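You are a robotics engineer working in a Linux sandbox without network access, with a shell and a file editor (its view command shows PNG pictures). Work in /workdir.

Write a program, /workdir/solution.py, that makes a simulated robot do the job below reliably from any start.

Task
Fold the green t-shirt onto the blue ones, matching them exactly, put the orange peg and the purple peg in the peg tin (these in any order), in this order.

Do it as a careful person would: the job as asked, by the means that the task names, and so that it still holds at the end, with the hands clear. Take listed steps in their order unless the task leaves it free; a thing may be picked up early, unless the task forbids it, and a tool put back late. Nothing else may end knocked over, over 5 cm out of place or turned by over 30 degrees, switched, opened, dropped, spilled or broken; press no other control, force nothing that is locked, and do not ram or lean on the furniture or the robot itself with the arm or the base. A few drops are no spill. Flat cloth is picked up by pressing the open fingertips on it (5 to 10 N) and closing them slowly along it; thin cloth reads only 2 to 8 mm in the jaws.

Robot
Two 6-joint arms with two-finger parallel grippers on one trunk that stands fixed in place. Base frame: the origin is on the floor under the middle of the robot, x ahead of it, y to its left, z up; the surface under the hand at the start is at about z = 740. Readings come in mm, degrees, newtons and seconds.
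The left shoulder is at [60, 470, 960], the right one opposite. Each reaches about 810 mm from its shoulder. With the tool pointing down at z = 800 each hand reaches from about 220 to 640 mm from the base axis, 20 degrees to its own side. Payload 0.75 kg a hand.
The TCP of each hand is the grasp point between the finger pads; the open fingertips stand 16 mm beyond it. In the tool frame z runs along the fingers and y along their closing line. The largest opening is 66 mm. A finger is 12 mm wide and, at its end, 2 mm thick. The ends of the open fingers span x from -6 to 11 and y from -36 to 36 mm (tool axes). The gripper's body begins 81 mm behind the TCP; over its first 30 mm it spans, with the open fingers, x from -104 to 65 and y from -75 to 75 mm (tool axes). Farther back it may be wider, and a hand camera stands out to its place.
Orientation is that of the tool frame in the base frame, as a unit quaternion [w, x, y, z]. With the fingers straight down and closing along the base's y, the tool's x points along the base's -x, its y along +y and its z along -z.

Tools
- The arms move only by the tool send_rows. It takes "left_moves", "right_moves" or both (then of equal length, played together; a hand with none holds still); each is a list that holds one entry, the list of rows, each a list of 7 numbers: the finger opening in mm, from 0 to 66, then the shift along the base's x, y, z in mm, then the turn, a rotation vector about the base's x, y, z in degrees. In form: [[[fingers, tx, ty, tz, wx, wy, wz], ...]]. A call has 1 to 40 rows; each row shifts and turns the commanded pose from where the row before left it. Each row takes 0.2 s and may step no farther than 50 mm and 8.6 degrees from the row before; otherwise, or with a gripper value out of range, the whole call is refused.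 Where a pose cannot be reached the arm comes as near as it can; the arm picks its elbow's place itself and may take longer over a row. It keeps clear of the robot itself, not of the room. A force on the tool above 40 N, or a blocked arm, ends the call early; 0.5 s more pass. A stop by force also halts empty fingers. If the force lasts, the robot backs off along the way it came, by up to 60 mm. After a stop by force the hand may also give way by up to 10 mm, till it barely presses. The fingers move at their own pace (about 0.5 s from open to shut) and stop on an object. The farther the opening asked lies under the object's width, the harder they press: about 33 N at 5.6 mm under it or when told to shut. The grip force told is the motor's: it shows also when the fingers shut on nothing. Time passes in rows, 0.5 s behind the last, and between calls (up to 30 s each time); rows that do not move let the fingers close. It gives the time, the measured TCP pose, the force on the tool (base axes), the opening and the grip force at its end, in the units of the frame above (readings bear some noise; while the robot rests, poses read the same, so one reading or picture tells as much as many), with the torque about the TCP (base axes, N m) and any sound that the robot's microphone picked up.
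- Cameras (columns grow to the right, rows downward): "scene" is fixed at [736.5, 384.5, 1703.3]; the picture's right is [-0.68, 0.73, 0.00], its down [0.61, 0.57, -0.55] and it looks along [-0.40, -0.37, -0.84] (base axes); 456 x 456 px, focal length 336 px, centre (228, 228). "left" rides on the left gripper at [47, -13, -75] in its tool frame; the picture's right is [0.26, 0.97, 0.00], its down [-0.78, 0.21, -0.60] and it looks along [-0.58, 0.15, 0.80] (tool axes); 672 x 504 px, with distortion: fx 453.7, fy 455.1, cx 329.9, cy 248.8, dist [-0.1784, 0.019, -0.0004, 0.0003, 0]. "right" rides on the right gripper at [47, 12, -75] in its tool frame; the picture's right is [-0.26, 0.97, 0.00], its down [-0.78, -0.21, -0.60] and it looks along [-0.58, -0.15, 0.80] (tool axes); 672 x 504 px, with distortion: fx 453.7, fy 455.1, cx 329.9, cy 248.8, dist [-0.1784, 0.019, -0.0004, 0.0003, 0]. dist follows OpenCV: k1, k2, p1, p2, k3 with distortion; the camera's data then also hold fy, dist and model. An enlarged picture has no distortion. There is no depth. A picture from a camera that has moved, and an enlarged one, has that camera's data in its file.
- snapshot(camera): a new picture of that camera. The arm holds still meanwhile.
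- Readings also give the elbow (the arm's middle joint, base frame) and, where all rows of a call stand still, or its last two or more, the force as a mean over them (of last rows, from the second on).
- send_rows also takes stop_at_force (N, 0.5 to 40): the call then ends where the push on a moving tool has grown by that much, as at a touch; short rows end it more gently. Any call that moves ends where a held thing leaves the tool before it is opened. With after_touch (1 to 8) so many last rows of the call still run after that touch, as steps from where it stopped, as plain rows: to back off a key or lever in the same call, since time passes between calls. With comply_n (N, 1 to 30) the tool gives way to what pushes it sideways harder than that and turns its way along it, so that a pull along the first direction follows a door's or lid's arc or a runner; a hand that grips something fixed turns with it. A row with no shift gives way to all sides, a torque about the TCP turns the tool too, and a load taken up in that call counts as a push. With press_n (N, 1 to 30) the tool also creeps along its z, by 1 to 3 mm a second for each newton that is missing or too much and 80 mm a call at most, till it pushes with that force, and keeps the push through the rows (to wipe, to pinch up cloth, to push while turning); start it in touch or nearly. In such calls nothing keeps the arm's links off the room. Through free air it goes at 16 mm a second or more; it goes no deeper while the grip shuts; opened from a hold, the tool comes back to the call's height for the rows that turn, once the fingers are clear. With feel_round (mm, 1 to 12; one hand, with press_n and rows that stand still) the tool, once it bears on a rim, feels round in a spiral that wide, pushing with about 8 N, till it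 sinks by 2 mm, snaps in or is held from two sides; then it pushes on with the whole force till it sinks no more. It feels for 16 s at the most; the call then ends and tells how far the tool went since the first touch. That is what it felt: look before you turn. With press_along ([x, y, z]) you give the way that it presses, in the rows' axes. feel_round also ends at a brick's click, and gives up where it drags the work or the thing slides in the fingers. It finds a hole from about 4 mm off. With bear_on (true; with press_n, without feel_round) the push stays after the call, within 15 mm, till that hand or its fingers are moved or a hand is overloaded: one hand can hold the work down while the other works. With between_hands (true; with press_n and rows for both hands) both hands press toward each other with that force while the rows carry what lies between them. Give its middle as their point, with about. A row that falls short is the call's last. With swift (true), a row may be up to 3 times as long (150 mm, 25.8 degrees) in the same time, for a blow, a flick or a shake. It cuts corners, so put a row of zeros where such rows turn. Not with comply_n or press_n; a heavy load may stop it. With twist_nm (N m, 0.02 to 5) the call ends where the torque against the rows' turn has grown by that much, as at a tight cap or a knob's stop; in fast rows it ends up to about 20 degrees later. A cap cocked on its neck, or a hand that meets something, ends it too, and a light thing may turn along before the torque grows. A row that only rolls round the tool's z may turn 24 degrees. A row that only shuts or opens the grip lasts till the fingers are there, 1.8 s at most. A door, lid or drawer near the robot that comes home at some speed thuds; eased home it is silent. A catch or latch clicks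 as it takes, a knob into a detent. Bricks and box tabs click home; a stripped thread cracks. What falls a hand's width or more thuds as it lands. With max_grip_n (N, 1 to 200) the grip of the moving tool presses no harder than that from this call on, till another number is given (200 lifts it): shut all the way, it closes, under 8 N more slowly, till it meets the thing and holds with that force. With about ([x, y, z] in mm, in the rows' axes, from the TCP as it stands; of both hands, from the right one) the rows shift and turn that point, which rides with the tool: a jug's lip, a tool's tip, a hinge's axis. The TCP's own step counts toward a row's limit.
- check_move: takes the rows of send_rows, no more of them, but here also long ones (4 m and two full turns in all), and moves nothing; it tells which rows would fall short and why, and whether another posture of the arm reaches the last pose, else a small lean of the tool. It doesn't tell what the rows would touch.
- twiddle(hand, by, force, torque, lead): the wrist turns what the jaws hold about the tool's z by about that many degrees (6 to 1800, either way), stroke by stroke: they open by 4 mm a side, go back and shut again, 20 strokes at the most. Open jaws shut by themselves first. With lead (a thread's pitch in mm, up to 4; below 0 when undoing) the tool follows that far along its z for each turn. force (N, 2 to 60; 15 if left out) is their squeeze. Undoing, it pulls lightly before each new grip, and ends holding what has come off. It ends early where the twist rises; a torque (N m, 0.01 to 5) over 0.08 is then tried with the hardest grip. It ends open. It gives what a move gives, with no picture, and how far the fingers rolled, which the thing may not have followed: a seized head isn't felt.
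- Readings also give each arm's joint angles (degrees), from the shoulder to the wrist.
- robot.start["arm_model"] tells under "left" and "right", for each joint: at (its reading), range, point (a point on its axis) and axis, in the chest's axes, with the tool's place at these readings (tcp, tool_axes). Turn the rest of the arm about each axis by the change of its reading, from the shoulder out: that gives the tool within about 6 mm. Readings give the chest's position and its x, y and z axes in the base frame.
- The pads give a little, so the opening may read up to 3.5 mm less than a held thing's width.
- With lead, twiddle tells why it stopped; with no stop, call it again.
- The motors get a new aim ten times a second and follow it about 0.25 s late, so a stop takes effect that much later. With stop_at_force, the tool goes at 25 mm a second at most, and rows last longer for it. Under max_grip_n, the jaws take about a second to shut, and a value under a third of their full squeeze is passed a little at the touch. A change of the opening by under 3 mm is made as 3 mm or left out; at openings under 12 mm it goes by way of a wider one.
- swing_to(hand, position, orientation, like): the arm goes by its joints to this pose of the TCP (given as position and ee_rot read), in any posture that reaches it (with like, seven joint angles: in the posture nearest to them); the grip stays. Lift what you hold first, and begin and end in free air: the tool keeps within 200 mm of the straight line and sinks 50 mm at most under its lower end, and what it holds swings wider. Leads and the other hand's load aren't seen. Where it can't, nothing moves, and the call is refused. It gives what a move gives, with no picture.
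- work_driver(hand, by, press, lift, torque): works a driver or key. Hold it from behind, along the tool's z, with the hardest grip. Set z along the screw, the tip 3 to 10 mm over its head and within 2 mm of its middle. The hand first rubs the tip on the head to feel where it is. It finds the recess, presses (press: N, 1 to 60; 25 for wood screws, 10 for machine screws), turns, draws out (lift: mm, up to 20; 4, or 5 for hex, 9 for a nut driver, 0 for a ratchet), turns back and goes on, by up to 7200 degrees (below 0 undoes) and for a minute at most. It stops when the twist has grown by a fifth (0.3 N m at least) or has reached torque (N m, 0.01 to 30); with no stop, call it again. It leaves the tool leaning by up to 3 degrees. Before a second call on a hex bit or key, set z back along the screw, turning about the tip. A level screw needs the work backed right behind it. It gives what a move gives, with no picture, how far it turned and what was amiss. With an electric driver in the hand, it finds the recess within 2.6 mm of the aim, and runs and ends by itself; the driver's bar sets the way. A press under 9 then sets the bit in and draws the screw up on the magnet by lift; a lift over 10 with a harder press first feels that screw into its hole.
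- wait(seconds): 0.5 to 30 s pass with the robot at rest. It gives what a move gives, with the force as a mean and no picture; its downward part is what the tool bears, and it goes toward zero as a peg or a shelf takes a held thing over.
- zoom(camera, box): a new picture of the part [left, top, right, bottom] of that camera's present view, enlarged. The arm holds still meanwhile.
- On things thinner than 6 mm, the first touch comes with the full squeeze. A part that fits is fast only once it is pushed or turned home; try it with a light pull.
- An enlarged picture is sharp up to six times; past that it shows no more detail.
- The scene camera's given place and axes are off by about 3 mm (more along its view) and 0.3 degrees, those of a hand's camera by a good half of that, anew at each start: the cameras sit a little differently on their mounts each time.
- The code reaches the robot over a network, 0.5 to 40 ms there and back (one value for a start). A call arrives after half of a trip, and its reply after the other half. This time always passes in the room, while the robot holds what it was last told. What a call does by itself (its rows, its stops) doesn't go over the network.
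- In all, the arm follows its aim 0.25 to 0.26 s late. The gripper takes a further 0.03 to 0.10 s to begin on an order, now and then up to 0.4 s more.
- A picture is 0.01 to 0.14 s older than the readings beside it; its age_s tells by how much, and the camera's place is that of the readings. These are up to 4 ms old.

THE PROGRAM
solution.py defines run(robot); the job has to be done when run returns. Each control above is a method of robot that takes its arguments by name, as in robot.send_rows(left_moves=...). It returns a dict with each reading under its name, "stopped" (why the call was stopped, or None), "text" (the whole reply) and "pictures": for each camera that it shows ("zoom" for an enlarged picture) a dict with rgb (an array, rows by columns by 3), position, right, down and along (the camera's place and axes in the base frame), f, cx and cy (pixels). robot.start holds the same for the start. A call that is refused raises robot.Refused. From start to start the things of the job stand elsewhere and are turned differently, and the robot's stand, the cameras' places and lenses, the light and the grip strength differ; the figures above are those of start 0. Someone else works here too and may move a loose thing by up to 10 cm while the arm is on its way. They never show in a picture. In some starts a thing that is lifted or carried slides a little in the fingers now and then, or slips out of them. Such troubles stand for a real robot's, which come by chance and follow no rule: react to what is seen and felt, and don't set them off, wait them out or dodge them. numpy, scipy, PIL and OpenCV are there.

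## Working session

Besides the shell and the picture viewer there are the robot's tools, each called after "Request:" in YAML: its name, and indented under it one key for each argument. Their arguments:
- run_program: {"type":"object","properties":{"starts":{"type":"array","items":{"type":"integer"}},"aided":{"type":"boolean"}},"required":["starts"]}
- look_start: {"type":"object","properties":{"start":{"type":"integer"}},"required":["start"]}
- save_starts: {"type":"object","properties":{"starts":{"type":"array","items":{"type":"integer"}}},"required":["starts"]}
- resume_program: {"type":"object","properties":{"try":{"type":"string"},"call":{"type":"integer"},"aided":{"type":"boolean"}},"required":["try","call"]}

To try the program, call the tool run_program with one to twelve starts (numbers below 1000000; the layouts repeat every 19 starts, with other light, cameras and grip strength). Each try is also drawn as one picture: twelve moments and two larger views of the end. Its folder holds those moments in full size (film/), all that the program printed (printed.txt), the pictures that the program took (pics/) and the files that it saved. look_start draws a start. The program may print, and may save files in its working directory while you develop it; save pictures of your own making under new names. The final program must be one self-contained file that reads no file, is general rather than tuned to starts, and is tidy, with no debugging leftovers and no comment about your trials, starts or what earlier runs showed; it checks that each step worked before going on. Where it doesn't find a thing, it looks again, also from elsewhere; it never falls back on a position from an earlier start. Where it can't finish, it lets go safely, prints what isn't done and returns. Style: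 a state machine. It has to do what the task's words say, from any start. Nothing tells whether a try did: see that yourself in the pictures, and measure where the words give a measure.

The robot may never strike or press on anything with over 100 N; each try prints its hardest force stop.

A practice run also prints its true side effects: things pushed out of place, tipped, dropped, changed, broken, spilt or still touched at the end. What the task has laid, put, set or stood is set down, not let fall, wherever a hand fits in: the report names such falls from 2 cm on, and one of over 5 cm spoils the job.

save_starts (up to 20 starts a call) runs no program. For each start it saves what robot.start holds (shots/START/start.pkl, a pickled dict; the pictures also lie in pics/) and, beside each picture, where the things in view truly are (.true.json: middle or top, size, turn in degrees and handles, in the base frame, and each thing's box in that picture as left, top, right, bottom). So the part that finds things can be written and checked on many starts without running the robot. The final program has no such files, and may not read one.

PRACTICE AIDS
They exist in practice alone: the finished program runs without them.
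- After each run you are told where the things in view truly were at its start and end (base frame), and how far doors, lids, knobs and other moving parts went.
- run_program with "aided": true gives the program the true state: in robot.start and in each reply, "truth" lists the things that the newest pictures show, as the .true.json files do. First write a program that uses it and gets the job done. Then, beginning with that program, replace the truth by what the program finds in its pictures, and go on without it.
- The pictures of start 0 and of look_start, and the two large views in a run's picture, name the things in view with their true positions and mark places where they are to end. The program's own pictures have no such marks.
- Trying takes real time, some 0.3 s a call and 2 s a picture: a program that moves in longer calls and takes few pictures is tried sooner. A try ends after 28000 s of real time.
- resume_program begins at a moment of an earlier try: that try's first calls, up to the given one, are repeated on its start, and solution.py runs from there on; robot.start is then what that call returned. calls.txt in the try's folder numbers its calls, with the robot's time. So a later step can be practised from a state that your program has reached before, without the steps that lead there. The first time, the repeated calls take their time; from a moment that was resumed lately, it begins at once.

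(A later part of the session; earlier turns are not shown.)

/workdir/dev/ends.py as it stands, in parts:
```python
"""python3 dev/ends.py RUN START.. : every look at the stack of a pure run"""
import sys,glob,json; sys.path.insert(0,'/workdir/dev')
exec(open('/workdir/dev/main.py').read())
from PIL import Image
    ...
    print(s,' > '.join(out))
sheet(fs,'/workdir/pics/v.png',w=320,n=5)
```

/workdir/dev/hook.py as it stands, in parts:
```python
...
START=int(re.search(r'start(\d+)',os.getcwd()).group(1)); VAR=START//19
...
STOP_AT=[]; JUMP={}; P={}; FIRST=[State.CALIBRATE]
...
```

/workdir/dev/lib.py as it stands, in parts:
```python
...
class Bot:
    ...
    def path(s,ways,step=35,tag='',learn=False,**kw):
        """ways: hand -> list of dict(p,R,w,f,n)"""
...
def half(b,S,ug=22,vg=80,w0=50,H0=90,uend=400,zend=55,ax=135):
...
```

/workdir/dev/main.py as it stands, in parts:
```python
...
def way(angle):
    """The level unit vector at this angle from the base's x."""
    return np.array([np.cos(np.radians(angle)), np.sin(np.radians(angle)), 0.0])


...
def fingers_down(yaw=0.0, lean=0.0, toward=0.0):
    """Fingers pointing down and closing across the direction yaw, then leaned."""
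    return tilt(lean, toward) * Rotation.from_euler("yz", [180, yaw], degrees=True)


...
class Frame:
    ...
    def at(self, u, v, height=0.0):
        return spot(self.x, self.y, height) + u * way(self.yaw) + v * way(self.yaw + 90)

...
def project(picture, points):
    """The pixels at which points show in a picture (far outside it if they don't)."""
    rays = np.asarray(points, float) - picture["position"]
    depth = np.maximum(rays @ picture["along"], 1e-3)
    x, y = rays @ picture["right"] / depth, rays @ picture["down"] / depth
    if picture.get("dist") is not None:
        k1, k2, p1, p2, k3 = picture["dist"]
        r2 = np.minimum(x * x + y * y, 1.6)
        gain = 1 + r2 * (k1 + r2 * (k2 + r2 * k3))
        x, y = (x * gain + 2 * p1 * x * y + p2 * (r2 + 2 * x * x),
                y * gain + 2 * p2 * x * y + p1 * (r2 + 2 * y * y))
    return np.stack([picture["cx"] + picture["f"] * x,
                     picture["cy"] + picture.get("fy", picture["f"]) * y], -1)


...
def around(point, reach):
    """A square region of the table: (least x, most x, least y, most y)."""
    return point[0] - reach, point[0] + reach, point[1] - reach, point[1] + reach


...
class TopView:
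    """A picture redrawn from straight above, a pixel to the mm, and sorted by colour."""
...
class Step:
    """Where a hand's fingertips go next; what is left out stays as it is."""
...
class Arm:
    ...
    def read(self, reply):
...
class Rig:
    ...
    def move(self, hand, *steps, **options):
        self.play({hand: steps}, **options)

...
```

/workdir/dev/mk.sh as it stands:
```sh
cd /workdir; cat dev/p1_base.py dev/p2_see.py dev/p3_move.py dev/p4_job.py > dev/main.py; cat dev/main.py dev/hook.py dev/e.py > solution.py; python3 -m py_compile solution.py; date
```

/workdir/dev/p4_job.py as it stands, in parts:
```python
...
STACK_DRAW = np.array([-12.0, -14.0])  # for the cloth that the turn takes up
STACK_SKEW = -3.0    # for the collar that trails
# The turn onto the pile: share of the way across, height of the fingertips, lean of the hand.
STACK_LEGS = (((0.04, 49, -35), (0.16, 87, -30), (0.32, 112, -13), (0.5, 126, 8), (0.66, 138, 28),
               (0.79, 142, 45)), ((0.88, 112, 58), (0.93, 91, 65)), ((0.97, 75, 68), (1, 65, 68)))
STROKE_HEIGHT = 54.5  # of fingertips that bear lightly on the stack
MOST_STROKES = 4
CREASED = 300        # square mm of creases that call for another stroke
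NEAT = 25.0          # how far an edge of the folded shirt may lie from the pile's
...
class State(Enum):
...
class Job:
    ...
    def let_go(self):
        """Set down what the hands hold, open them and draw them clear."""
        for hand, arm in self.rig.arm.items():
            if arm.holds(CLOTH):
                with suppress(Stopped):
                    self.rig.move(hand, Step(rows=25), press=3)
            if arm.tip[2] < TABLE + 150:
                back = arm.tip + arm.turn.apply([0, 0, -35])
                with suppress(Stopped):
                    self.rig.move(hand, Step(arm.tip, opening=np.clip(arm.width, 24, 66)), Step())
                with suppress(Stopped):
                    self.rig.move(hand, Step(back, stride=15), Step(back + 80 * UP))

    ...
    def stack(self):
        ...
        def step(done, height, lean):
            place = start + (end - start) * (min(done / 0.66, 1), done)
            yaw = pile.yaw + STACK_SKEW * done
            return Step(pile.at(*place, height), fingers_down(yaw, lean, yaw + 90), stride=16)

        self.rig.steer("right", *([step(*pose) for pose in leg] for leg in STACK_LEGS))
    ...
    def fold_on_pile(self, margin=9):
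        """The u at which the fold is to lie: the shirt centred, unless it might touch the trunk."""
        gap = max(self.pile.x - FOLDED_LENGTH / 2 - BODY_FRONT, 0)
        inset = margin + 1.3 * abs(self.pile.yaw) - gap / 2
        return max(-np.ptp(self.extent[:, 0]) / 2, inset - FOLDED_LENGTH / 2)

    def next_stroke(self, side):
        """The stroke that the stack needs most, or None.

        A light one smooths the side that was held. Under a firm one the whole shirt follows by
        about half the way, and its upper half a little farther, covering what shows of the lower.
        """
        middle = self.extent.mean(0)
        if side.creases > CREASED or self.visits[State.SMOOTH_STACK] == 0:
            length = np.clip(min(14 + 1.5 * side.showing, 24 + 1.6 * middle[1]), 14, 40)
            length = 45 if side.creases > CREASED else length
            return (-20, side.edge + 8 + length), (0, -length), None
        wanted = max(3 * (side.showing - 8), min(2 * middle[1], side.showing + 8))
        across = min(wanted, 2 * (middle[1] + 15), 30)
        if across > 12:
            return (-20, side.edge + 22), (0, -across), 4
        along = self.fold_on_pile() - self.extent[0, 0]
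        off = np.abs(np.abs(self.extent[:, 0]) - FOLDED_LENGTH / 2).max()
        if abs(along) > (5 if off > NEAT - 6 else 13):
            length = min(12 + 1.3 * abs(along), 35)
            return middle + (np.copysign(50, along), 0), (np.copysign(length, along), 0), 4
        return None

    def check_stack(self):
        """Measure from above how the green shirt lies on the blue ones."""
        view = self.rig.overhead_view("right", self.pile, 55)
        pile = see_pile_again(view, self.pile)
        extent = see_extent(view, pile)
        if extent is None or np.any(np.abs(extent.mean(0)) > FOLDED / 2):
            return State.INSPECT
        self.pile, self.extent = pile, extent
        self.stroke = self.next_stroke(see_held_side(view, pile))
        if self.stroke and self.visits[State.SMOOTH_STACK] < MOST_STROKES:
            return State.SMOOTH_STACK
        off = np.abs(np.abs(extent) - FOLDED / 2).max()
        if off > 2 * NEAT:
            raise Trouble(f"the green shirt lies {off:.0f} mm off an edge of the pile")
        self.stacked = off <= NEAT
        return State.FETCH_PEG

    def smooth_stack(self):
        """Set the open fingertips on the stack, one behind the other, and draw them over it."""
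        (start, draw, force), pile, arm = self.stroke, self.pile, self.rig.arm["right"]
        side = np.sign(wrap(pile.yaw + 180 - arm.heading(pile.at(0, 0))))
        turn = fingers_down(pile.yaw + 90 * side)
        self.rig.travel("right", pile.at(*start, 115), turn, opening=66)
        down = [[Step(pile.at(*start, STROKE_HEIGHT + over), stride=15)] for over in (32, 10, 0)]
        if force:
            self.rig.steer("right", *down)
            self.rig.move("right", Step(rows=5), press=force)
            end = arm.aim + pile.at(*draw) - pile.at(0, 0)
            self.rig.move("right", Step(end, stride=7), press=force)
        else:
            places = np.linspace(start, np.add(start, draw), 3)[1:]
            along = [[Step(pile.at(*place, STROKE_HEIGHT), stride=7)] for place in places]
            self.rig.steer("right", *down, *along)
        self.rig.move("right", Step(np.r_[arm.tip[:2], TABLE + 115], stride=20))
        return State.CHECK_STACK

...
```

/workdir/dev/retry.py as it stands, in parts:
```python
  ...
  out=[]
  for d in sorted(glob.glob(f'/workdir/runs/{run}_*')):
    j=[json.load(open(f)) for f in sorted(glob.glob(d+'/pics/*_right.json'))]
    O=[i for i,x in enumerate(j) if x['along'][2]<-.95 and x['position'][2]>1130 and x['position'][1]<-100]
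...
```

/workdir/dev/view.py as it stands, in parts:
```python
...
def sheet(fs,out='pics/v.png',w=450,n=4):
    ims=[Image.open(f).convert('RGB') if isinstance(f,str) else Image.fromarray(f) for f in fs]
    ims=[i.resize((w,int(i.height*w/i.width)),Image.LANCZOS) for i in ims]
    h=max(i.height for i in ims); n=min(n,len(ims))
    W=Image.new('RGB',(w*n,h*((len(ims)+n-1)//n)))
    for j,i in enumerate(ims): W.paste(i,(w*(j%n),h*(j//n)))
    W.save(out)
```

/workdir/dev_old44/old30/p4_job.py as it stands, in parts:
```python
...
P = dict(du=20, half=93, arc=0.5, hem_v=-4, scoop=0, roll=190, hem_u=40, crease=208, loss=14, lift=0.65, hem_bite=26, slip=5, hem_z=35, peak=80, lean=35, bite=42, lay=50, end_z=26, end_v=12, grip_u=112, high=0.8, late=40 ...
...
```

```bash
cd /workdir; grep -l "pinch<stack.* w=[345]\.[0-9]" runs/046_*/log.txt runs/050_*/log.txt; cat > dev/pk.py <<'E'
import sys,glob,json; sys.path.insert(0,'/workdir/dev')
exec(open('/workdir/dev/main.py').read())
from PIL import Image
from view import sheet
def load(f):
    d=json.load(open(f)); p={k:(np.array(v) if isinstance(v,list) else v) for k,v in d.items()}; p['rgb']=np.array(Image.open(f[:-4]+'png').convert('RGB')); return p
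fs=[]
for a in sys.argv[1:]:
    d=glob.glob('/workdir/runs/'+a.replace(':','_start'))[0]
    J=sorted(glob.glob(d+'/pics/*_right.json')); j=[json.load(open(f)) for f in J]
    O=[i for i,x in enumerate(j) if x['along'][2]<-.95 and x['position'][2]>1130 and x['position'][1]<-100]
    K=[i for i in O if i+1<len(j) and i+1 not in O and i+2 in O and j[i+1]['position'][2]<950]
    for i in K[:2]+[K[-1]+2]:
        p=load(J[i]); v=TopView(p,around(p['position'],150),20 if i in K else 55); im=np.ascontiguousarray(v.rgb[::-1,::-1]); cv2.putText(im,a[-3:],(3,16),0,.55,(0,0,0),2); fs.append(im)
sheet(fs,'/workdir/pics/v.png',w=266,n=6)
E
for d in runs/046_* runs/050_*; do if grep -q "pinch<stack.* w=[345]\.[0-9]" $d/log.txt; then sed -n '/STATE STACK/,$p' $d/log.txt | grep -E "pinch|SEE edge" | cut -c1-110; echo; fi; done
```

```text
runs/046_start580/log.txt
runs/046_start588/log.txt
runs/050_start619/log.txt
 185.3   travel<pinch r tip=[ 377. -185.  835.] e=[ 2.  4. -9.] Fz=2 w=65.5 
 186.2   pinch<stack r tip=[ 375. -188.  814.] e=[ 0.  1. -5.] Fz=1 w=65.5 
 186.2 SEE edge [ 0.  2. -0.]
 187.9   touch_down<pinch r tip=[ 374. -188.  763.] e=[ 0. -1. -3.] Fz=1 w=65.5 
 189.4   touch_down<pinch r tip=[ 375. -187.  760.] e=[0. 0. 4.] Fz=11 w=64.2 press 
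 191.7   pinch<stack r tip=[ 380. -210.  747.] e=[6. 4. 6.] Fz=2 w=4.2 
 198.8   pinch<stack r tip=[ 382. -164.  842.] e=[0. 2. 5.] Fz=-2 w=25.2 
 266.1   travel<pinch r tip=[ 357. -174.  836.] e=[ 4.  7. -7.] Fz=2 w=66.0 
 267.0   pinch<stack r tip=[ 353. -181.  816.] e=[-1.  0. -3.] Fz=1 w=66.0 
 267.0 SEE edge [ 0. -2.  0.]
 268.7   touch_down<pinch r tip=[ 353. -185.  763.] e=[-0. -1. -3.] Fz=2 w=66.0 
 270.2   touch_down<pinch r tip=[ 353. -186.  760.] e=[-0. -2.  3.] Fz=11 w=65.0 press 
 272.0   pinch<stack r tip=[ 361. -207.  749.] e=[6. 3. 7.] Fz=2 w=6.5 

 222.0   travel<pinch r tip=[ 340. -190.  837.] e=[ 7.  8. -6.] Fz=2 w=65.4 
 222.9   pinch<stack r tip=[ 332. -201.  813.] e=[-1. -3. -6.] Fz=1 w=65.4 
 222.9 SEE edge [ 0.  2. -0.]
 224.5   touch_down<pinch r tip=[ 334. -197.  763.] e=[ 0. -1. -3.] Fz=2 w=65.4 
 226.1   touch_down<pinch r tip=[ 334. -196.  761.] e=[1. 0. 3.] Fz=11 w=64.2 press 
 227.8   pinch<stack r tip=[ 336. -219.  749.] e=[4. 4. 6.] Fz=3 w=4.3 
 234.9   pinch<stack r tip=[ 340. -173.  842.] e=[1. 3. 3.] Fz=-2 w=25.4 
 265.7   travel<pinch r tip=[ 344. -202.  835.] e=[ 6.  6. -8.] Fz=1 w=66.0 
 266.6   pinch<stack r tip=[ 338. -209.  815.] e=[-0. -2. -4.] Fz=2 w=66.0 
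 266.6 SEE edge [-1. -5.  0.]
 268.2   touch_down<pinch r tip=[ 337. -213.  763.] e=[-1. -0. -2.] Fz=1 w=66.0 
 269.8   touch_down<pinch r tip=[ 337. -214.  761.] e=[-1. -0.  2.] Fz=10 w=65.1 press 
 271.5   pinch<stack r tip=[ 339. -236.  749.] e=[4. 5. 5.] Fz=3 w=8.7 

 221.1   travel<pinch r tip=[ 382. -204.  836.] e=[ 6.  6. -7.] Fz=1 w=65.7 
 222.0   pinch<stack r tip=[ 377. -210.  814.] e=[ 1. -0. -4.] Fz=1 w=65.7 
 222.0 SEE edge [ 0.  2. -0.]
 223.6   touch_down<pinch r tip=[ 376. -209.  764.] e=[-0. -1. -2.] Fz=2 w=65.7 
 225.2   touch_down<pinch r tip=[ 376. -208.  762.] e=[1. 0. 4.] Fz=12 w=64.4 press 
 226.9   pinch<stack r tip=[ 380. -232.  750.] e=[5. 4. 7.] Fz=2 w=3.3 
 230.9   pinch<stack r tip=[ 383. -186.  845.] e=[1. 1. 5.] Fz=-2 w=25.4 
 296.0   travel<pinch r tip=[ 364. -193.  836.] e=[ 7.  9. -8.] Fz=1 w=66.0 
 296.9   pinch<stack r tip=[ 358. -202.  813.] e=[ 1. -0. -5.] Fz=2 w=66.0 
 296.9 SEE edge [-0.  1. -0.]
 298.5   touch_down<pinch r tip=[ 356. -202.  764.] e=[-1. -1. -2.] Fz=2 w=66.0 
 300.1   touch_down<pinch r tip=[ 357. -202.  762.] e=[-0. -1.  3.] Fz=12 w=64.7 press 
 301.8   pinch<stack r tip=[ 362. -223.  751.] e=[5. 6. 7.] Fz=3 w=5.0 
 304.4   pinch<stack r tip=[ 363. -173.  847.] e=[1. 3. 6.] Fz=-2 w=25.1 
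 335.6   travel<pinch r tip=[ 370. -204.  836.] e=[ 7.  8. -8.] Fz=2 w=66.0 
 336.5   pinch<stack r tip=[ 363. -212.  815.] e=[ 0. -1. -3.] Fz=2 w=66.0 
 336.5 SEE edge [-0. -7.  0.]
 338.1   touch_down<pinch r tip=[ 364. -220.  763.] e=[ 2. -1. -3.] Fz=2 w=66.0 
 339.7   touch_down<pinch r tip=[ 364. -220.  762.] e=[ 2. -1.  3.] Fz=10 w=65.0 press 
 341.4   pinch<stack r tip=[ 368. -241.  751.] e=[6. 5. 6.] Fz=3 w=8.2 
```

```bash
cd /workdir; python3 dev/pk.py 046:580 046:588 050:619 048:590 051:632 051:633 051:634 037:519; for d in runs/050_* runs/049_*; do sed -n '/STATE STACK/,$p' $d/log.txt | grep -E "touch_down.*press|pinch<stack.* w=[0-9]\.[0-9]" | head -2 | awk '{printf "%s ", $0} END {print ""}' | sed 's/ touch_down<pinch r//; s/pinch<stack r//; s/  */ /g' | cut -c8-150; done
```

```text
tip=[ 322. -150. 758.] e=[1. 0. 3.] Fz=10 w=64.8 press 157.8 tip=[ 325. -172. 745.] e=[2. 5. 5.] Fz=3 w=7.0 
tip=[ 321. -145. 758.] e=[2. 7. 4.] Fz=13 w=64.0 press 205.7 tip=[ 319. -171. 745.] e=[2. 9. 6.] Fz=5 w=7.8 
tip=[ 353. -251. 760.] e=[5. 7. 2.] Fz=10 w=64.5 press 205.4 tip=[ 347. -279. 748.] e=[5. 5. 5.] Fz=8 w=6.6 
tip=[ 382. -287. 759.] e=[-2. -2. 3.] Fz=12 w=64.6 press 242.0 tip=[ 386. -310. 747.] e=[4. 3. 5.] Fz=9 w=7.7 
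tip=[ 342. -147. 758.] e=[5. 7. 2.] Fz=8 w=65.2 press 210.8 tip=[ 342. -174. 747.] e=[5. 8. 6.] Fz=6 w=8.3 
tip=[ 376. -216. 758.] e=[1. 0. 4.] Fz=12 w=64.8 press 179.0 tip=[ 378. -241. 748.] e=[4. 3. 8.] Fz=7 w=8.0 
tip=[ 368. -180. 757.] e=[0. 2. 4.] Fz=12 w=64.0 press 180.7 tip=[ 373. -203. 745.] e=[6. 6. 7.] Fz=2 w=7.8 
tip=[ 376. -208. 762.] e=[1. 0. 4.] Fz=12 w=64.4 press 226.9 tip=[ 380. -232. 750.] e=[5. 4. 7.] Fz=2 w=3.3 
tip=[ 322. -105. 760.] e=[-1. -1. 4.] Fz=10 w=64.5 press 220.2 tip=[ 322. -125. 750.] e=[1. 6. 8.] Fz=5 w=8.6 
tip=[ 399. -275. 761.] e=[ 0. -0. 3.] Fz=12 w=64.4 press 248.8 tip=[ 403. -299. 748.] e=[5. 3. 5.] Fz=8 w=8.1 
tip=[ 380. -242. 762.] e=[3. 3. 3.] Fz=12 w=63.8 press 177.0 tip=[ 380. -267. 748.] e=[5. 5. 4.] Fz=3 w=7.5 
tip=[ 321. -212. 760.] e=[ 1. -0. 3.] Fz=12 w=65.0 press 228.7 tip=[ 327. -235. 748.] e=[5. 4. 6.] Fz=6 w=7.4 
tip=[ 338. -251. 761.] e=[6. 9. 2.] Fz=12 w=64.8 press 223.8 tip=[ 336. -279. 749.] e=[5. 9. 5.] Fz=14 w=8.4 
tip=[ 336. -148. 761.] e=[6. 8. 4.] Fz=12 w=64.3 press 185.0 tip=[ 336. -172. 749.] e=[ 5. 11. 7.] Fz=7 w=7.2 
tip=[ 390. -286. 759.] e=[-0. -2. 3.] Fz=11 w=64.4 press 242.6 tip=[ 396. -309. 745.] e=[6. 2. 4.] Fz=7 w=6.5 
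tip=[ 377. -233. 762.] e=[-2. -2. 2.] Fz=10 w=64.7 press 178.3 tip=[ 383. -257. 750.] e=[4. 1. 5.] Fz=1 w=7.0 
tip=[ 346. -184. 762.] e=[5. 8. 3.] Fz=11 w=64.6 press 231.0 tip=[ 344. -212. 749.] e=[5. 7. 5.] Fz=7 w=8.2 
tip=[ 345. -254. 762.] e=[7. 8. 2.] Fz=12 w=64.6 press 204.5 tip=[ 344. -283. 750.] e=[6. 6. 4.] Fz=12 w=8.2 
tip=[ 386. -297. 759.] e=[-1. -1. 2.] Fz=11 w=63.9 press 233.3 tip=[ 389. -320. 747.] e=[6. 3. 6.] Fz=11 w=9.0 
tip=[ 339. -289. 761.] e=[6. 5. 2.] Fz=13 w=64.4 press 204.2 tip=[ 336. -317. 747.] e=[6. 4. 2.] Fz=11 w=7.0 
tip=[ 345. -147. 759.] e=[5. 7. 3.] Fz=11 w=64.9 press 200.9 tip=[ 344. -172. 746.] e=[3. 9. 5.] Fz=6 w=6.9 
tip=[ 387. -216. 762.] e=[ 2. -0. 3.] Fz=10 w=65.0 press 210.8 tip=[ 390. -240. 750.] e=[7. 3. 7.] Fz=2 w=7.2 
tip=[ 380. -181. 761.] e=[2. 5. 3.] Fz=10 w=64.7 press 179.6 tip=[ 380. -211. 748.] e=[4. 3. 5.] Fz=2 w=6.6 
tip=[ 367. -206. 761.] e=[ 1. -1. 3.] Fz=11 w=64.7 press 230.8 tip=[ 373. -228. 751.] e=[6. 4. 8.] Fz=4 w=7.5 
```

View /workdir/pics/v.png

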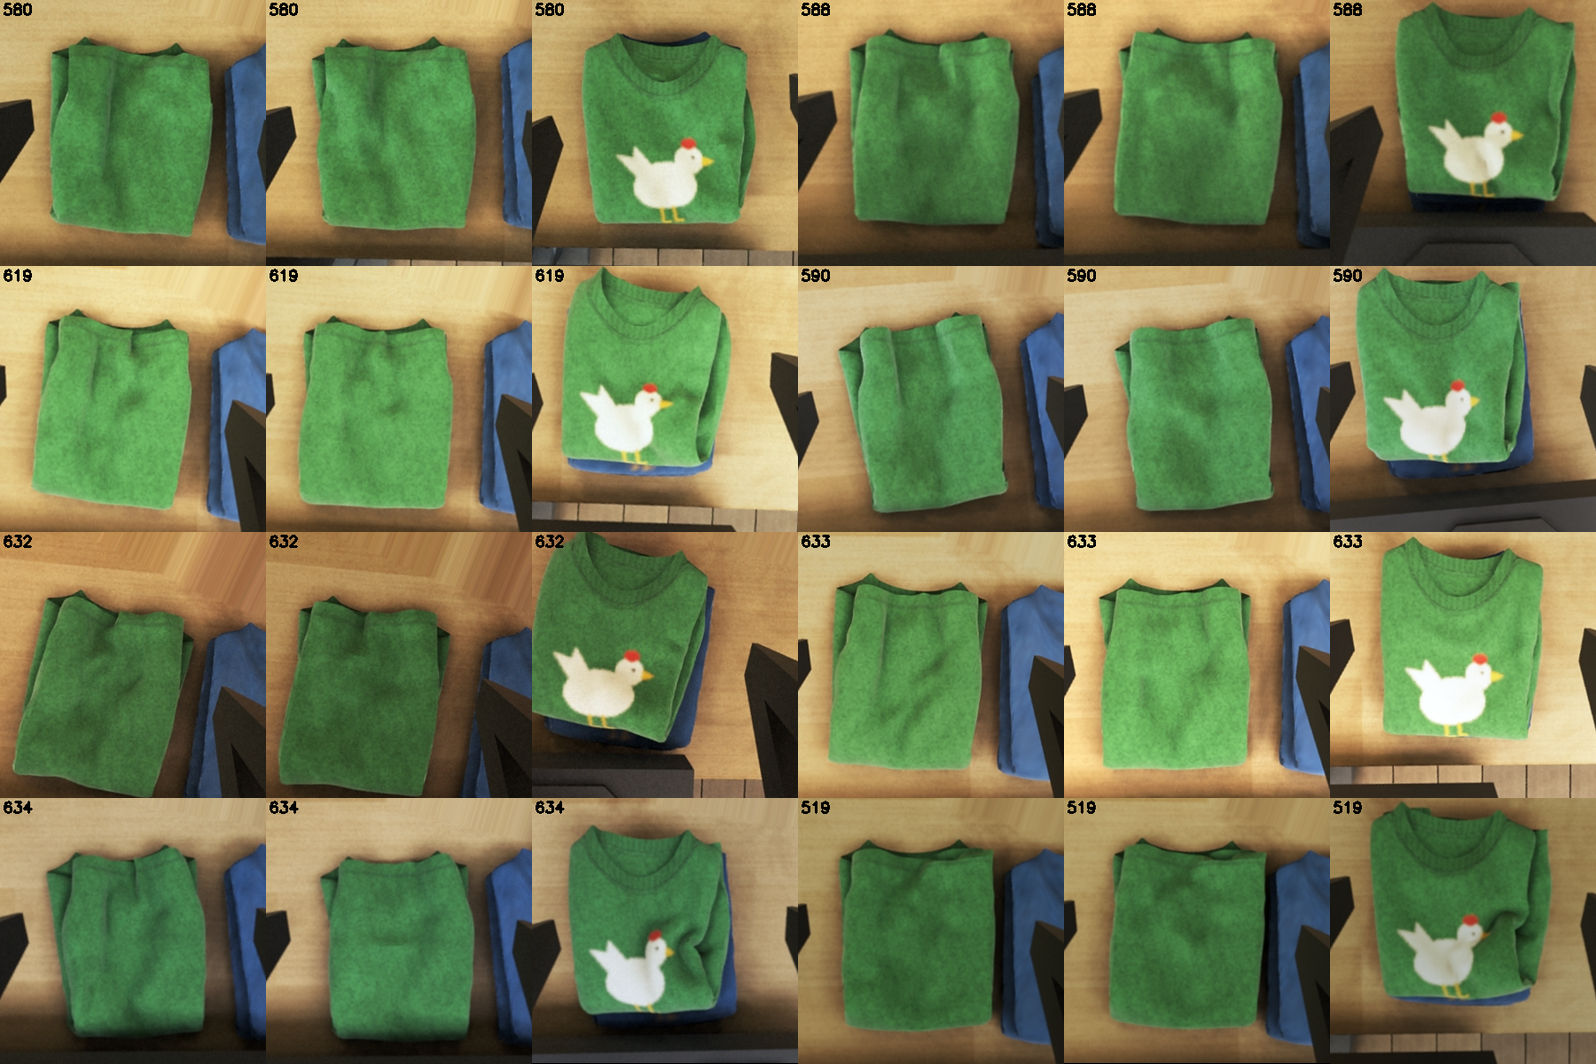

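```bash
cd /workdir; mkdir -p dev/old51; cp dev/p?_*.py dev/old51/; python3 - <<'E'
p='/workdir/dev/p4_job.py'; s=open(p).read()
s=s.replace("STACK_SKEW = -3.0    # for the collar that trails\n","")
s=s.replace('''            yaw = pile.yaw + STACK_SKEW * done
            return Step(pile.at(*place, height), fingers_down(yaw, lean, yaw + 90), stride=16)
''','''            turn = fingers_down(pile.yaw, lean, pile.yaw + 90)
            return Step(pile.at(*place, height), turn, stride=16)
''')
s=s.replace('''        with suppress(Stopped):
            self.rig.move(hand, Step(closing, opening=13, rows=3),
                          Step(closing - 6.5 * back * (1, 1, 0), opening=0), Step(rows=2),
                          press=None if back[2] > 0.25 else 6)
''','''        rows, press = (8, None) if thickness else (3, 6)
        with suppress(Stopped):
            self.rig.move(hand, Step(closing, opening=13, rows=rows),
                          Step(closing - 6.5 * back * (1, 1, 0), opening=0), Step(rows=2),
                          press=press)
''')
old=s[s.index("    def next_stroke(self, side):"):s.index("    def check_stack(self):")]
new='''    def next_stroke(self, side):
        """The stroke that the stack needs most, or None.

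        The whole shirt follows a stroke by about half the way. Its upper half goes a little
        farther, which smooths the side that was held and covers what shows of the lower half.
        """
        middle, off = self.extent.mean(0), np.abs(np.abs(self.extent) - FOLDED / 2).max(0)
        room, creased = 2 * (middle[1] + 15), side.creases > CREASED
        if room > (16 if self.visits[State.SMOOTH_STACK] else 0):
            if creased or not self.visits[State.SMOOTH_STACK]:
                length = np.clip(min(40 if creased else 14 + 1.5 * side.showing, room - 4), 14, 40)
                return (-20, side.edge + 8 + min(length, 24)), (0, -length), None
        across = min(max(3 * (side.showing - 8), min(2 * middle[1], side.showing + 8)), room, 30)
        if across > 12:
            return (-20, side.edge + 22), (0, -across), 4
        if middle[1] < -10 and off[1] > NEAT - 5:
            return middle + (-30, 35), (0, min(2 * off[1] - 22, 35)), 4
        along = self.fold_on_pile() - self.extent[0, 0]
        if abs(along) > (5 if off[0] > NEAT - 6 else 13):
            length = min(12 + 1.3 * abs(along), 35)
            return middle + (np.copysign(50, along), 0), (np.copysign(length, along), 0), 4
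        return None

'''
s=s.replace(old,new)
s=s.replace("STROKE_HEIGHT = 54.5","STROKE_HEIGHT = 54.0")
s=s.replace('''            places = np.linspace(start, np.add(start, draw), 3)[1:]
            along = [[Step(pile.at(*place, STROKE_HEIGHT), stride=7)] for place in places]
''','''            places = np.r_[start, STROKE_HEIGHT] + np.outer((0.5, 1), np.r_[draw, 3])
            along = [[Step(pile.at(*place), stride=7)] for place in places]
''')
open(p,'w').write(s)
E
cat > dev/e.py <<'E'
def setup():
    STOP_AT.append('FETCH_PEG')
    if START in (620,621,626): P['STACK_DRAW']=np.array([-12.,-40.])
E
sh dev/mk.sh; awk 'length>100' dev/main.py; python3 dev/fake.py 8 2>&1 | tail -3; sed -n '/STATE STACK/,/FETCH/p' /tmp/x_start8/log.txt | cut -c1-140 | tail -18
```

```text
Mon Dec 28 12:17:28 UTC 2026
 165.2   stack<run r tip=[ 309. -568.  895.] e=[-0.  0. -0.] Fz=0 w=24.0 
 165.2 STATE CHECK_STACK call 98
 172.5   travel<overhead_view r tip=[ 296. -435. 1092.] e=[-0.  0.  0.] Fz=0 w=66.0 
 172.5 SEE creases 0 edge -150 SEE showing 0.0
 172.5 STROKE L(0,-14) fold -110 want -101
 172.5 STATE SMOOTH_STACK call 100
 176.2   travel<smooth_stack r tip=[ 267. -561.  855.] e=[-0.  0. -0.] Fz=0 w=66.0 
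 177.1   smooth_stack<run r tip=[ 267. -561.  826.] e=[-0.  0. -0.] Fz=0 w=66.0 
 178.0   smooth_stack<run r tip=[ 267. -561.  804.] e=[-0.  0. -0.] Fz=0 w=66.0 
 178.7   smooth_stack<run r tip=[ 267. -561.  794.] e=[-0.  0. -0.] Fz=0 w=66.0 
 179.6   smooth_stack<run r tip=[ 266. -568.  796.] e=[-0. -0.  0.] Fz=0 w=66.0 
 180.5   smooth_stack<run r tip=[ 266. -575.  797.] e=[-0. -0.  0.] Fz=0 w=66.0 
 181.6   smooth_stack<run r tip=[ 266. -575.  855.] e=[-0.  0. -0.] Fz=0 w=66.0 
 181.6 STATE CHECK_STACK call 107
 185.3   travel<overhead_view r tip=[ 296. -435. 1092.] e=[-0. -0. -0.] Fz=0 w=66.0 
 185.3 SEE creases 0 edge -150 SEE showing 0.0
 185.3 STROKE none fold -110 want -101
 185.3 TROUBLE dev stop ['putting the orange peg in the tin', 'putting the purple peg in the tin']
```

Request:
run_program:
  starts: [590,598,599,600,619,620,621,626,628,632,633,634]
  aided: true

```text
start 590: the program ran to its end; ended at 264 s after 149 calls; force stops 0; side effects: none; picture: runs/052_start590/film.png
truly, at the start (base frame, mm): green t-shirt middle [424.0, -20.0, 742.0], its own corners (two of the hem, then the upper outer ends) [[193.0, -187.0, 742.0], [193.0, 146.0, 742.0], [539.0, 232.0, 743.0], [538.0, -272.0, 743.0]], the middle of its top edge [627.0, -20.0, 742.0], 100% lying open; orange peg middle [334.0, 308.0, 748.0], turned -90.0 degrees; wash tin top [569.0, -369.0, 744.0], turned -101.0 degrees; purple peg middle [605.0, 288.0, 748.0], turned -101.0 degrees; folded blue t-shirt middle [307.0, -436.0, 771.0], turned -89.0 degrees; peg tin middle [569.0, -369.0, 762.0], turned -101.0 degrees; folded blue t-shirt middle [305.0, -433.0, 750.0], turned -91.0 degrees
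truly, at the end (base frame, mm): green t-shirt middle [303.0, -434.0, 796.0], its own corners (two of the hem, then the upper outer ends) [[401.0, -367.0, 788.0], [396.0, -481.0, 790.0], [346.0, -373.0, 791.0], [328.0, -480.0, 799.0]], the middle of its top edge [404.0, -442.0, 790.0], 25% lying open; orange peg middle [334.0, 308.0, 748.0], turned -90.0 degrees; wash tin top [569.0, -369.0, 744.0], turned -101.0 degrees; purple peg middle [505.0, 395.0, 748.0], turned -101.0 degrees; folded blue t-shirt middle [307.0, -436.0, 771.0], turned -89.0 degrees; folded blue t-shirt middle [305.0, -433.0, 750.0], turned -91.0 degrees; peg tin middle [569.0, -369.0, 762.0], turned -101.0 degrees

start 598: the program ran to its end; ended at 235 s after 125 calls; force stops 0; side effects: none; picture: runs/052_start598/film.png
truly, at the start (base frame, mm): green t-shirt middle [440.0, -43.0, 742.0], its own corners (two of the hem, then the upper outer ends) [[214.0, -217.0, 742.0], [203.0, 116.0, 742.0], [547.0, 213.0, 743.0], [562.0, -291.0, 742.0]], the middle of its top edge [643.0, -36.0, 742.0], 100% lying open; orange peg middle [298.0, 201.0, 748.0], turned 174.0 degrees; wash tin top [655.0, -368.0, 744.0], turned -78.0 degrees; purple peg middle [581.0, 346.0, 748.0], turned 45.0 degrees; folded blue t-shirt middle [343.0, -493.0, 771.0], turned -91.0 degrees; folded blue t-shirt middle [341.0, -492.0, 750.0], turned -94.0 degrees; peg tin middle [655.0, -368.0, 762.0], turned -78.0 degrees
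truly, at the end (base frame, mm): green t-shirt middle [338.0, -499.0, 794.0], its own corners (two of the hem, then the upper outer ends) [[445.0, -434.0, 788.0], [429.0, -544.0, 794.0], [356.0, -447.0, 792.0], [348.0, -508.0, 790.0]], the middle of its top edge [443.0, -511.0, 790.0], 27% lying open; orange peg middle [298.0, 201.0, 748.0], turned 174.0 degrees; purple peg middle [581.0, 346.0, 748.0], turned 45.0 degrees; folded blue t-shirt middle [343.0, -493.0, 771.0], turned -91.0 degrees; folded blue t-shirt middle [341.0, -492.0, 750.0], turned -94.0 degrees

start 599: the program ran to its end; ended at 216 s after 113 calls; force stops 0; side effects: none; picture: runs/052_start599/film.png
truly, at the start (base frame, mm): green t-shirt middle [440.0, -49.0, 742.0], its own corners (two of the hem, then the upper outer ends) [[204.0, -209.0, 742.0], [214.0, 124.0, 742.0], [562.0, 200.0, 743.0], [547.0, -305.0, 743.0]], the middle of its top edge [643.0, -55.0, 742.0], 100% lying open; orange peg middle [319.0, 309.0, 748.0], turned 98.0 degrees; wash tin top [670.0, -386.0, 744.0], turned -96.0 degrees; purple peg middle [525.0, 334.0, 748.0], turned -103.0 degrees
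truly, at the end (base frame, mm): green t-shirt middle [339.0, -476.0, 795.0], its own corners (two of the hem, then the upper outer ends) [[441.0, -421.0, 787.0], [425.0, -539.0, 787.0], [375.0, -423.0, 795.0], [365.0, -489.0, 794.0]], the middle of its top edge [441.0, -486.0, 795.0], 25% lying open; orange peg middle [319.0, 309.0, 748.0], turned 98.0 degrees; wash tin top [670.0, -386.0, 744.0], turned -96.0 degrees; purple peg middle [525.0, 334.0, 748.0], turned -103.0 degrees; folded blue t-shirt middle [346.0, -473.0, 771.0], turned -88.0 degrees; folded blue t-shirt middle [345.0, -469.0, 750.0], turned -91.0 degrees

start 600: the program ran to its end; ended at 264 s after 145 calls; force stops 0; side effects: none; picture: runs/052_start600/film.png
truly, at the start (base frame, mm): green t-shirt middle [463.0, -70.0, 742.0], its own corners (two of the hem, then the upper outer ends) [[231.0, -237.0, 742.0], [232.0, 96.0, 742.0], [578.0, 182.0, 743.0], [578.0, -323.0, 743.0]], the middle of its top edge [666.0, -70.0, 742.0], 100% lying open; orange peg middle [402.0, 181.0, 748.0], turned -123.0 degrees; wash tin top [607.0, -446.0, 744.0], turned -70.0 degrees; purple peg middle [568.0, 286.0, 748.0], turned 64.0 degrees; folded blue t-shirt middle [346.0, -487.0, 771.0], turned -89.0 degrees; folded blue t-shirt middle [344.0, -484.0, 750.0], turned -91.0 degrees
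truly, at the end (base frame, mm): green t-shirt middle [339.0, -479.0, 794.0], its own corners (two of the hem, then the upper outer ends) [[439.0, -415.0, 788.0], [437.0, -518.0, 787.0], [375.0, -428.0, 790.0], [364.0, -507.0, 791.0]], the middle of its top edge [441.0, -475.0, 791.0], 26% lying open; orange peg middle [387.0, 275.0, 748.0], turned -123.0 degrees; wash tin top [607.0, -446.0, 744.0], turned -70.0 degrees; purple peg middle [570.0, 393.0, 748.0], turned 64.0 degrees; folded blue t-shirt middle [346.0, -487.0, 771.0], turned -88.0 degrees; folded blue t-shirt middle [344.0, -484.0, 750.0], turned -91.0 degrees

start 619: the program ran to its end; ended at 263 s after 149 calls; force stops 0; side effects: none; picture: runs/052_start619/film.png
truly, at the start (base frame, mm): green t-shirt middle [463.0, -70.0, 742.0], its own corners (two of the hem, then the upper outer ends) [[231.0, -237.0, 742.0], [232.0, 96.0, 742.0], [578.0, 182.0, 743.0], [578.0, -323.0, 743.0]], the middle of its top edge [666.0, -70.0, 742.0], 100% lying open; orange peg middle [402.0, 181.0, 748.0], turned -123.0 degrees; wash tin top [607.0, -446.0, 744.0], turned -70.0 degrees; purple peg middle [568.0, 286.0, 748.0], turned 64.0 degrees; folded blue t-shirt middle [346.0, -487.0, 771.0], turned -89.0 degrees; folded blue t-shirt middle [344.0, -484.0, 750.0], turned -91.0 degrees
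truly, at the end (base frame, mm): green t-shirt middle [331.0, -487.0, 795.0], its own corners (two of the hem, then the upper outer ends) [[417.0, -411.0, 792.0], [418.0, -526.0, 786.0], [375.0, -426.0, 795.0], [359.0, -508.0, 791.0]], the middle of its top edge [438.0, -484.0, 786.0], 26% lying open; orange peg middle [387.0, 276.0, 748.0], turned -123.0 degrees; wash tin top [607.0, -446.0, 744.0], turned -70.0 degrees; purple peg middle [506.0, 363.0, 748.0], turned 64.0 degrees; folded blue t-shirt middle [346.0, -487.0, 771.0], turned -88.0 degrees; folded blue t-shirt middle [344.0, -484.0, 750.0], turned -91.0 degrees

start 620: the program ran to its end; ended at 238 s after 139 calls; force stops 0; side effects: none; picture: runs/052_start620/film.png
truly, at the start (base frame, mm): green t-shirt middle [413.0, -20.0, 742.0], its own corners (two of the hem, then the upper outer ends) [[182.0, -187.0, 742.0], [182.0, 146.0, 742.0], [528.0, 232.0, 743.0], [528.0, -272.0, 743.0]], the middle of its top edge [616.0, -20.0, 742.0], 100% lying open; orange peg middle [284.0, 188.0, 748.0], turned 148.0 degrees; wash tin top [559.0, -361.0, 744.0], turned -90.0 degrees; purple peg middle [538.0, 329.0, 748.0], turned 50.0 degrees; folded blue t-shirt middle [295.0, -390.0, 771.0], turned -89.0 degrees; folded blue t-shirt middle [293.0, -387.0, 750.0], turned -92.0 degrees; peg tin middle [559.0, -361.0, 762.0], turned -90.0 degrees
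truly, at the end (base frame, mm): green t-shirt middle [295.0, -408.0, 796.0], its own corners (two of the hem, then the upper outer ends) [[393.0, -358.0, 795.0], [386.0, -471.0, 787.0], [332.0, -345.0, 799.0], [325.0, -429.0, 790.0]], the middle of its top edge [397.0, -403.0, 794.0], 25% lying open; orange peg middle [313.0, 297.0, 748.0], turned 148.0 degrees; wash tin top [559.0, -361.0, 744.0], turned -90.0 degrees; purple peg middle [483.0, 364.0, 748.0], turned 49.0 degrees; folded blue t-shirt middle [295.0, -390.0, 771.0], turned -89.0 degrees; folded blue t-shirt middle [293.0, -387.0, 750.0], turned -92.0 degrees; peg tin middle [559.0, -361.0, 762.0], turned -90.0 degrees

start 621: the program ran to its end; ended at 297 s after 169 calls; force stops 0; side effects: none; picture: runs/052_start621/film.png
truly, at the start (base frame, mm): green t-shirt middle [485.0, -169.0, 742.0], its own corners (two of the hem, then the upper outer ends) [[250.0, -330.0, 742.0], [257.0, 3.0, 742.0], [606.0, 81.0, 743.0], [594.0, -424.0, 743.0]], the middle of its top edge [688.0, -174.0, 742.0], 100% lying open; orange peg middle [401.0, 99.0, 748.0], turned 128.0 degrees; wash tin top [652.0, -477.0, 744.0], turned -83.0 degrees; purple peg middle [359.0, 218.0, 748.0], turned -62.0 degrees; folded blue t-shirt middle [358.0, -564.0, 771.0], turned -89.0 degrees; folded blue t-shirt middle [357.0, -561.0, 750.0], turned -91.0 degrees; peg tin middle [652.0, -477.0, 762.0], turned -83.0 degrees
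truly, at the end (base frame, mm): green t-shirt middle [357.0, -565.0, 794.0], its own corners (two of the hem, then the upper outer ends) [[472.0, -509.0, 787.0], [434.0, -606.0, 790.0], [389.0, -513.0, 793.0], [381.0, -572.0, 795.0]], the middle of its top edge [459.0, -570.0, 788.0], 27% lying open; orange peg middle [424.0, 328.0, 748.0], turned 128.0 degrees; wash tin top [652.0, -477.0, 744.0], turned -83.0 degrees; purple peg middle [302.0, 271.0, 748.0], turned -63.0 degrees; folded blue t-shirt middle [358.0, -564.0, 771.0], turned -89.0 degrees; folded blue t-shirt middle [357.0, -561.0, 750.0], turned -91.0 degrees

start 626: the program ran to its end; ended at 304 s after 179 calls; force stops 0; side effects: none; picture: runs/052_start626/film.png
truly, at the start (base frame, mm): green t-shirt middle [413.0, -70.0, 742.0], its own corners (two of the hem, then the upper outer ends) [[181.0, -237.0, 742.0], [182.0, 96.0, 742.0], [528.0, 182.0, 743.0], [528.0, -323.0, 743.0]], the middle of its top edge [616.0, -70.0, 742.0], 100% lying open; orange peg middle [290.0, 143.0, 748.0], turned -10.0 degrees; wash tin top [564.0, -460.0, 744.0], turned -86.0 degrees; purple peg middle [454.0, 206.0, 748.0], turned 23.0 degrees; folded blue t-shirt middle [299.0, -485.0, 771.0], turned -90.0 degrees; folded blue t-shirt middle [283.0, -481.0, 750.0], turned -92.0 degrees
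truly, at the end (base frame, mm): green t-shirt middle [295.0, -491.0, 795.0], its own corners (two of the hem, then the upper outer ends) [[403.0, -447.0, 787.0], [385.0, -575.0, 788.0], [334.0, -427.0, 797.0], [315.0, -500.0, 794.0]], the middle of its top edge [389.0, -490.0, 787.0], 26% lying open; orange peg middle [299.0, 248.0, 748.0], turned -10.0 degrees; wash tin top [564.0, -460.0, 744.0], turned -86.0 degrees; purple peg middle [418.0, 307.0, 748.0], turned 23.0 degrees; folded blue t-shirt middle [299.0, -484.0, 771.0], turned -90.0 degrees; folded blue t-shirt middle [283.0, -481.0, 750.0], turned -92.0 degrees; peg tin middle [564.0, -460.0, 762.0], turned -86.0 degrees

start 628: the program ran to its end; ended at 208 s after 114 calls; force stops 0; side effects: none; picture: runs/052_start628/film.png
truly, at the start (base frame, mm): green t-shirt middle [424.0, -20.0, 742.0], its own corners (two of the hem, then the upper outer ends) [[193.0, -187.0, 742.0], [193.0, 146.0, 742.0], [539.0, 232.0, 743.0], [538.0, -272.0, 743.0]], the middle of its top edge [627.0, -20.0, 742.0], 100% lying open; orange peg middle [334.0, 308.0, 748.0], turned -90.0 degrees; wash tin top [569.0, -369.0, 744.0], turned -101.0 degrees; purple peg middle [605.0, 288.0, 748.0], turned -101.0 degrees
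truly, at the end (base frame, mm): green t-shirt middle [301.0, -428.0, 796.0], its own corners (two of the hem, then the upper outer ends) [[403.0, -378.0, 787.0], [393.0, -471.0, 793.0], [333.0, -369.0, 798.0], [322.0, -444.0, 795.0]], the middle of its top edge [404.0, -434.0, 793.0], 25% lying open; orange peg middle [334.0, 308.0, 748.0], turned -90.0 degrees; wash tin top [569.0, -369.0, 744.0], turned -101.0 degrees; purple peg middle [605.0, 288.0, 748.0], turned -101.0 degrees; folded blue t-shirt middle [307.0, -436.0, 771.0], turned -89.0 degrees; folded blue t-shirt middle [305.0, -433.0, 750.0], turned -91.0 degrees; peg tin middle [569.0, -369.0, 762.0], turned -101.0 degrees

start 632: the program ran to its end; ended at 233 s after 127 calls; force stops 0; side effects: none; picture: runs/052_start632/film.png
truly, at the start (base frame, mm): green t-shirt middle [413.0, -120.0, 742.0], its own corners (two of the hem, then the upper outer ends) [[181.0, -287.0, 742.0], [182.0, 46.0, 742.0], [528.0, 132.0, 743.0], [528.0, -373.0, 743.0]], the middle of its top edge [616.0, -120.0, 742.0], 100% lying open; orange peg middle [336.0, 382.0, 748.0], turned -137.0 degrees; wash tin top [509.0, -520.0, 744.0], turned -89.0 degrees; purple peg middle [229.0, 132.0, 748.0], turned -179.0 degrees; peg tin middle [509.0, -520.0, 762.0], turned -89.0 degrees; folded blue t-shirt middle [299.0, -535.0, 771.0], turned -96.0 degrees; folded blue t-shirt middle [297.0, -537.0, 750.0], turned -98.0 degrees
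truly, at the end (base frame, mm): green t-shirt middle [297.0, -527.0, 796.0], its own corners (two of the hem, then the upper outer ends) [[401.0, -473.0, 786.0], [389.0, -579.0, 788.0], [331.0, -474.0, 798.0], [315.0, -558.0, 800.0]], the middle of its top edge [396.0, -543.0, 790.0], 25% lying open; orange peg middle [336.0, 382.0, 748.0], turned -137.0 degrees; wash tin top [509.0, -520.0, 744.0], turned -89.0 degrees; purple peg middle [293.0, 250.0, 748.0], turned -177.0 degrees; folded blue t-shirt middle [299.0, -535.0, 771.0], turned -96.0 degrees; folded blue t-shirt middle [297.0, -537.0, 750.0], turned -98.0 degrees; peg tin middle [509.0, -520.0, 762.0], turned -89.0 degrees

start 633: the program ran to its end; ended at 288 s after 163 calls; force stops 0; side effects: none; picture: runs/052_start633/film.png
truly, at the start (base frame, mm): green t-shirt middle [463.0, -120.0, 742.0], its own corners (two of the hem, then the upper outer ends) [[232.0, -287.0, 742.0], [232.0, 46.0, 742.0], [578.0, 132.0, 743.0], [578.0, -372.0, 743.0]], the middle of its top edge [666.0, -120.0, 742.0], 100% lying open; orange peg middle [288.0, 130.0, 748.0], turned 6.0 degrees; wash tin top [663.0, -447.0, 744.0], turned -58.0 degrees; purple peg middle [430.0, 161.0, 748.0], turned -80.0 degrees; folded blue t-shirt middle [346.0, -565.0, 771.0], turned -92.0 degrees; folded blue t-shirt middle [344.0, -564.0, 750.0], turned -94.0 degrees; peg tin middle [663.0, -447.0, 762.0], turned -58.0 degrees
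truly, at the end (base frame, mm): green t-shirt middle [338.0, -565.0, 796.0], its own corners (two of the hem, then the upper outer ends) [[434.0, -513.0, 788.0], [411.0, -640.0, 795.0], [382.0, -498.0, 798.0], [365.0, -589.0, 790.0]], the middle of its top edge [443.0, -571.0, 790.0], 24% lying open; orange peg middle [299.0, 247.0, 748.0], turned 7.0 degrees; wash tin top [663.0, -447.0, 744.0], turned -58.0 degrees; purple peg middle [417.0, 302.0, 748.0], turned -80.0 degrees; folded blue t-shirt middle [346.0, -565.0, 771.0], turned -92.0 degrees; folded blue t-shirt middle [344.0, -564.0, 750.0], turned -94.0 degrees

start 634: the program ran to its end; ended at 183 s after 100 calls; force stops 0; side effects: none; picture: runs/052_start634/film.png
truly, at the start (base frame, mm): green t-shirt middle [435.0, -7.0, 742.0], its own corners (two of the hem, then the upper outer ends) [[203.0, -172.0, 742.0], [205.0, 161.0, 742.0], [551.0, 244.0, 743.0], [549.0, -260.0, 743.0]], the middle of its top edge [638.0, -8.0, 742.0], 100% lying open; orange peg middle [250.0, 306.0, 748.0], turned -179.0 degrees; wash tin top [619.0, -385.0, 744.0], turned -119.0 degrees; purple peg middle [396.0, 241.0, 748.0], turned -29.0 degrees; folded blue t-shirt middle [299.0, -388.0, 771.0], turned -86.0 degrees; folded blue t-shirt middle [300.0, -382.0, 750.0], turned -89.0 degrees
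truly, at the end (base frame, mm): green t-shirt middle [298.0, -387.0, 795.0], its own corners (two of the hem, then the upper outer ends) [[393.0, -322.0, 787.0], [393.0, -453.0, 788.0], [334.0, -324.0, 802.0], [330.0, -411.0, 791.0]], the middle of its top edge [400.0, -383.0, 789.0], 25% lying open; orange peg middle [250.0, 306.0, 748.0], turned -179.0 degrees; wash tin top [619.0, -385.0, 744.0], turned -119.0 degrees; purple peg middle [396.0, 241.0, 748.0], turned -29.0 degrees; folded blue t-shirt middle [299.0, -388.0, 771.0], turned -86.0 degrees; folded blue t-shirt middle [300.0, -382.0, 750.0], turned -89.0 degrees
```

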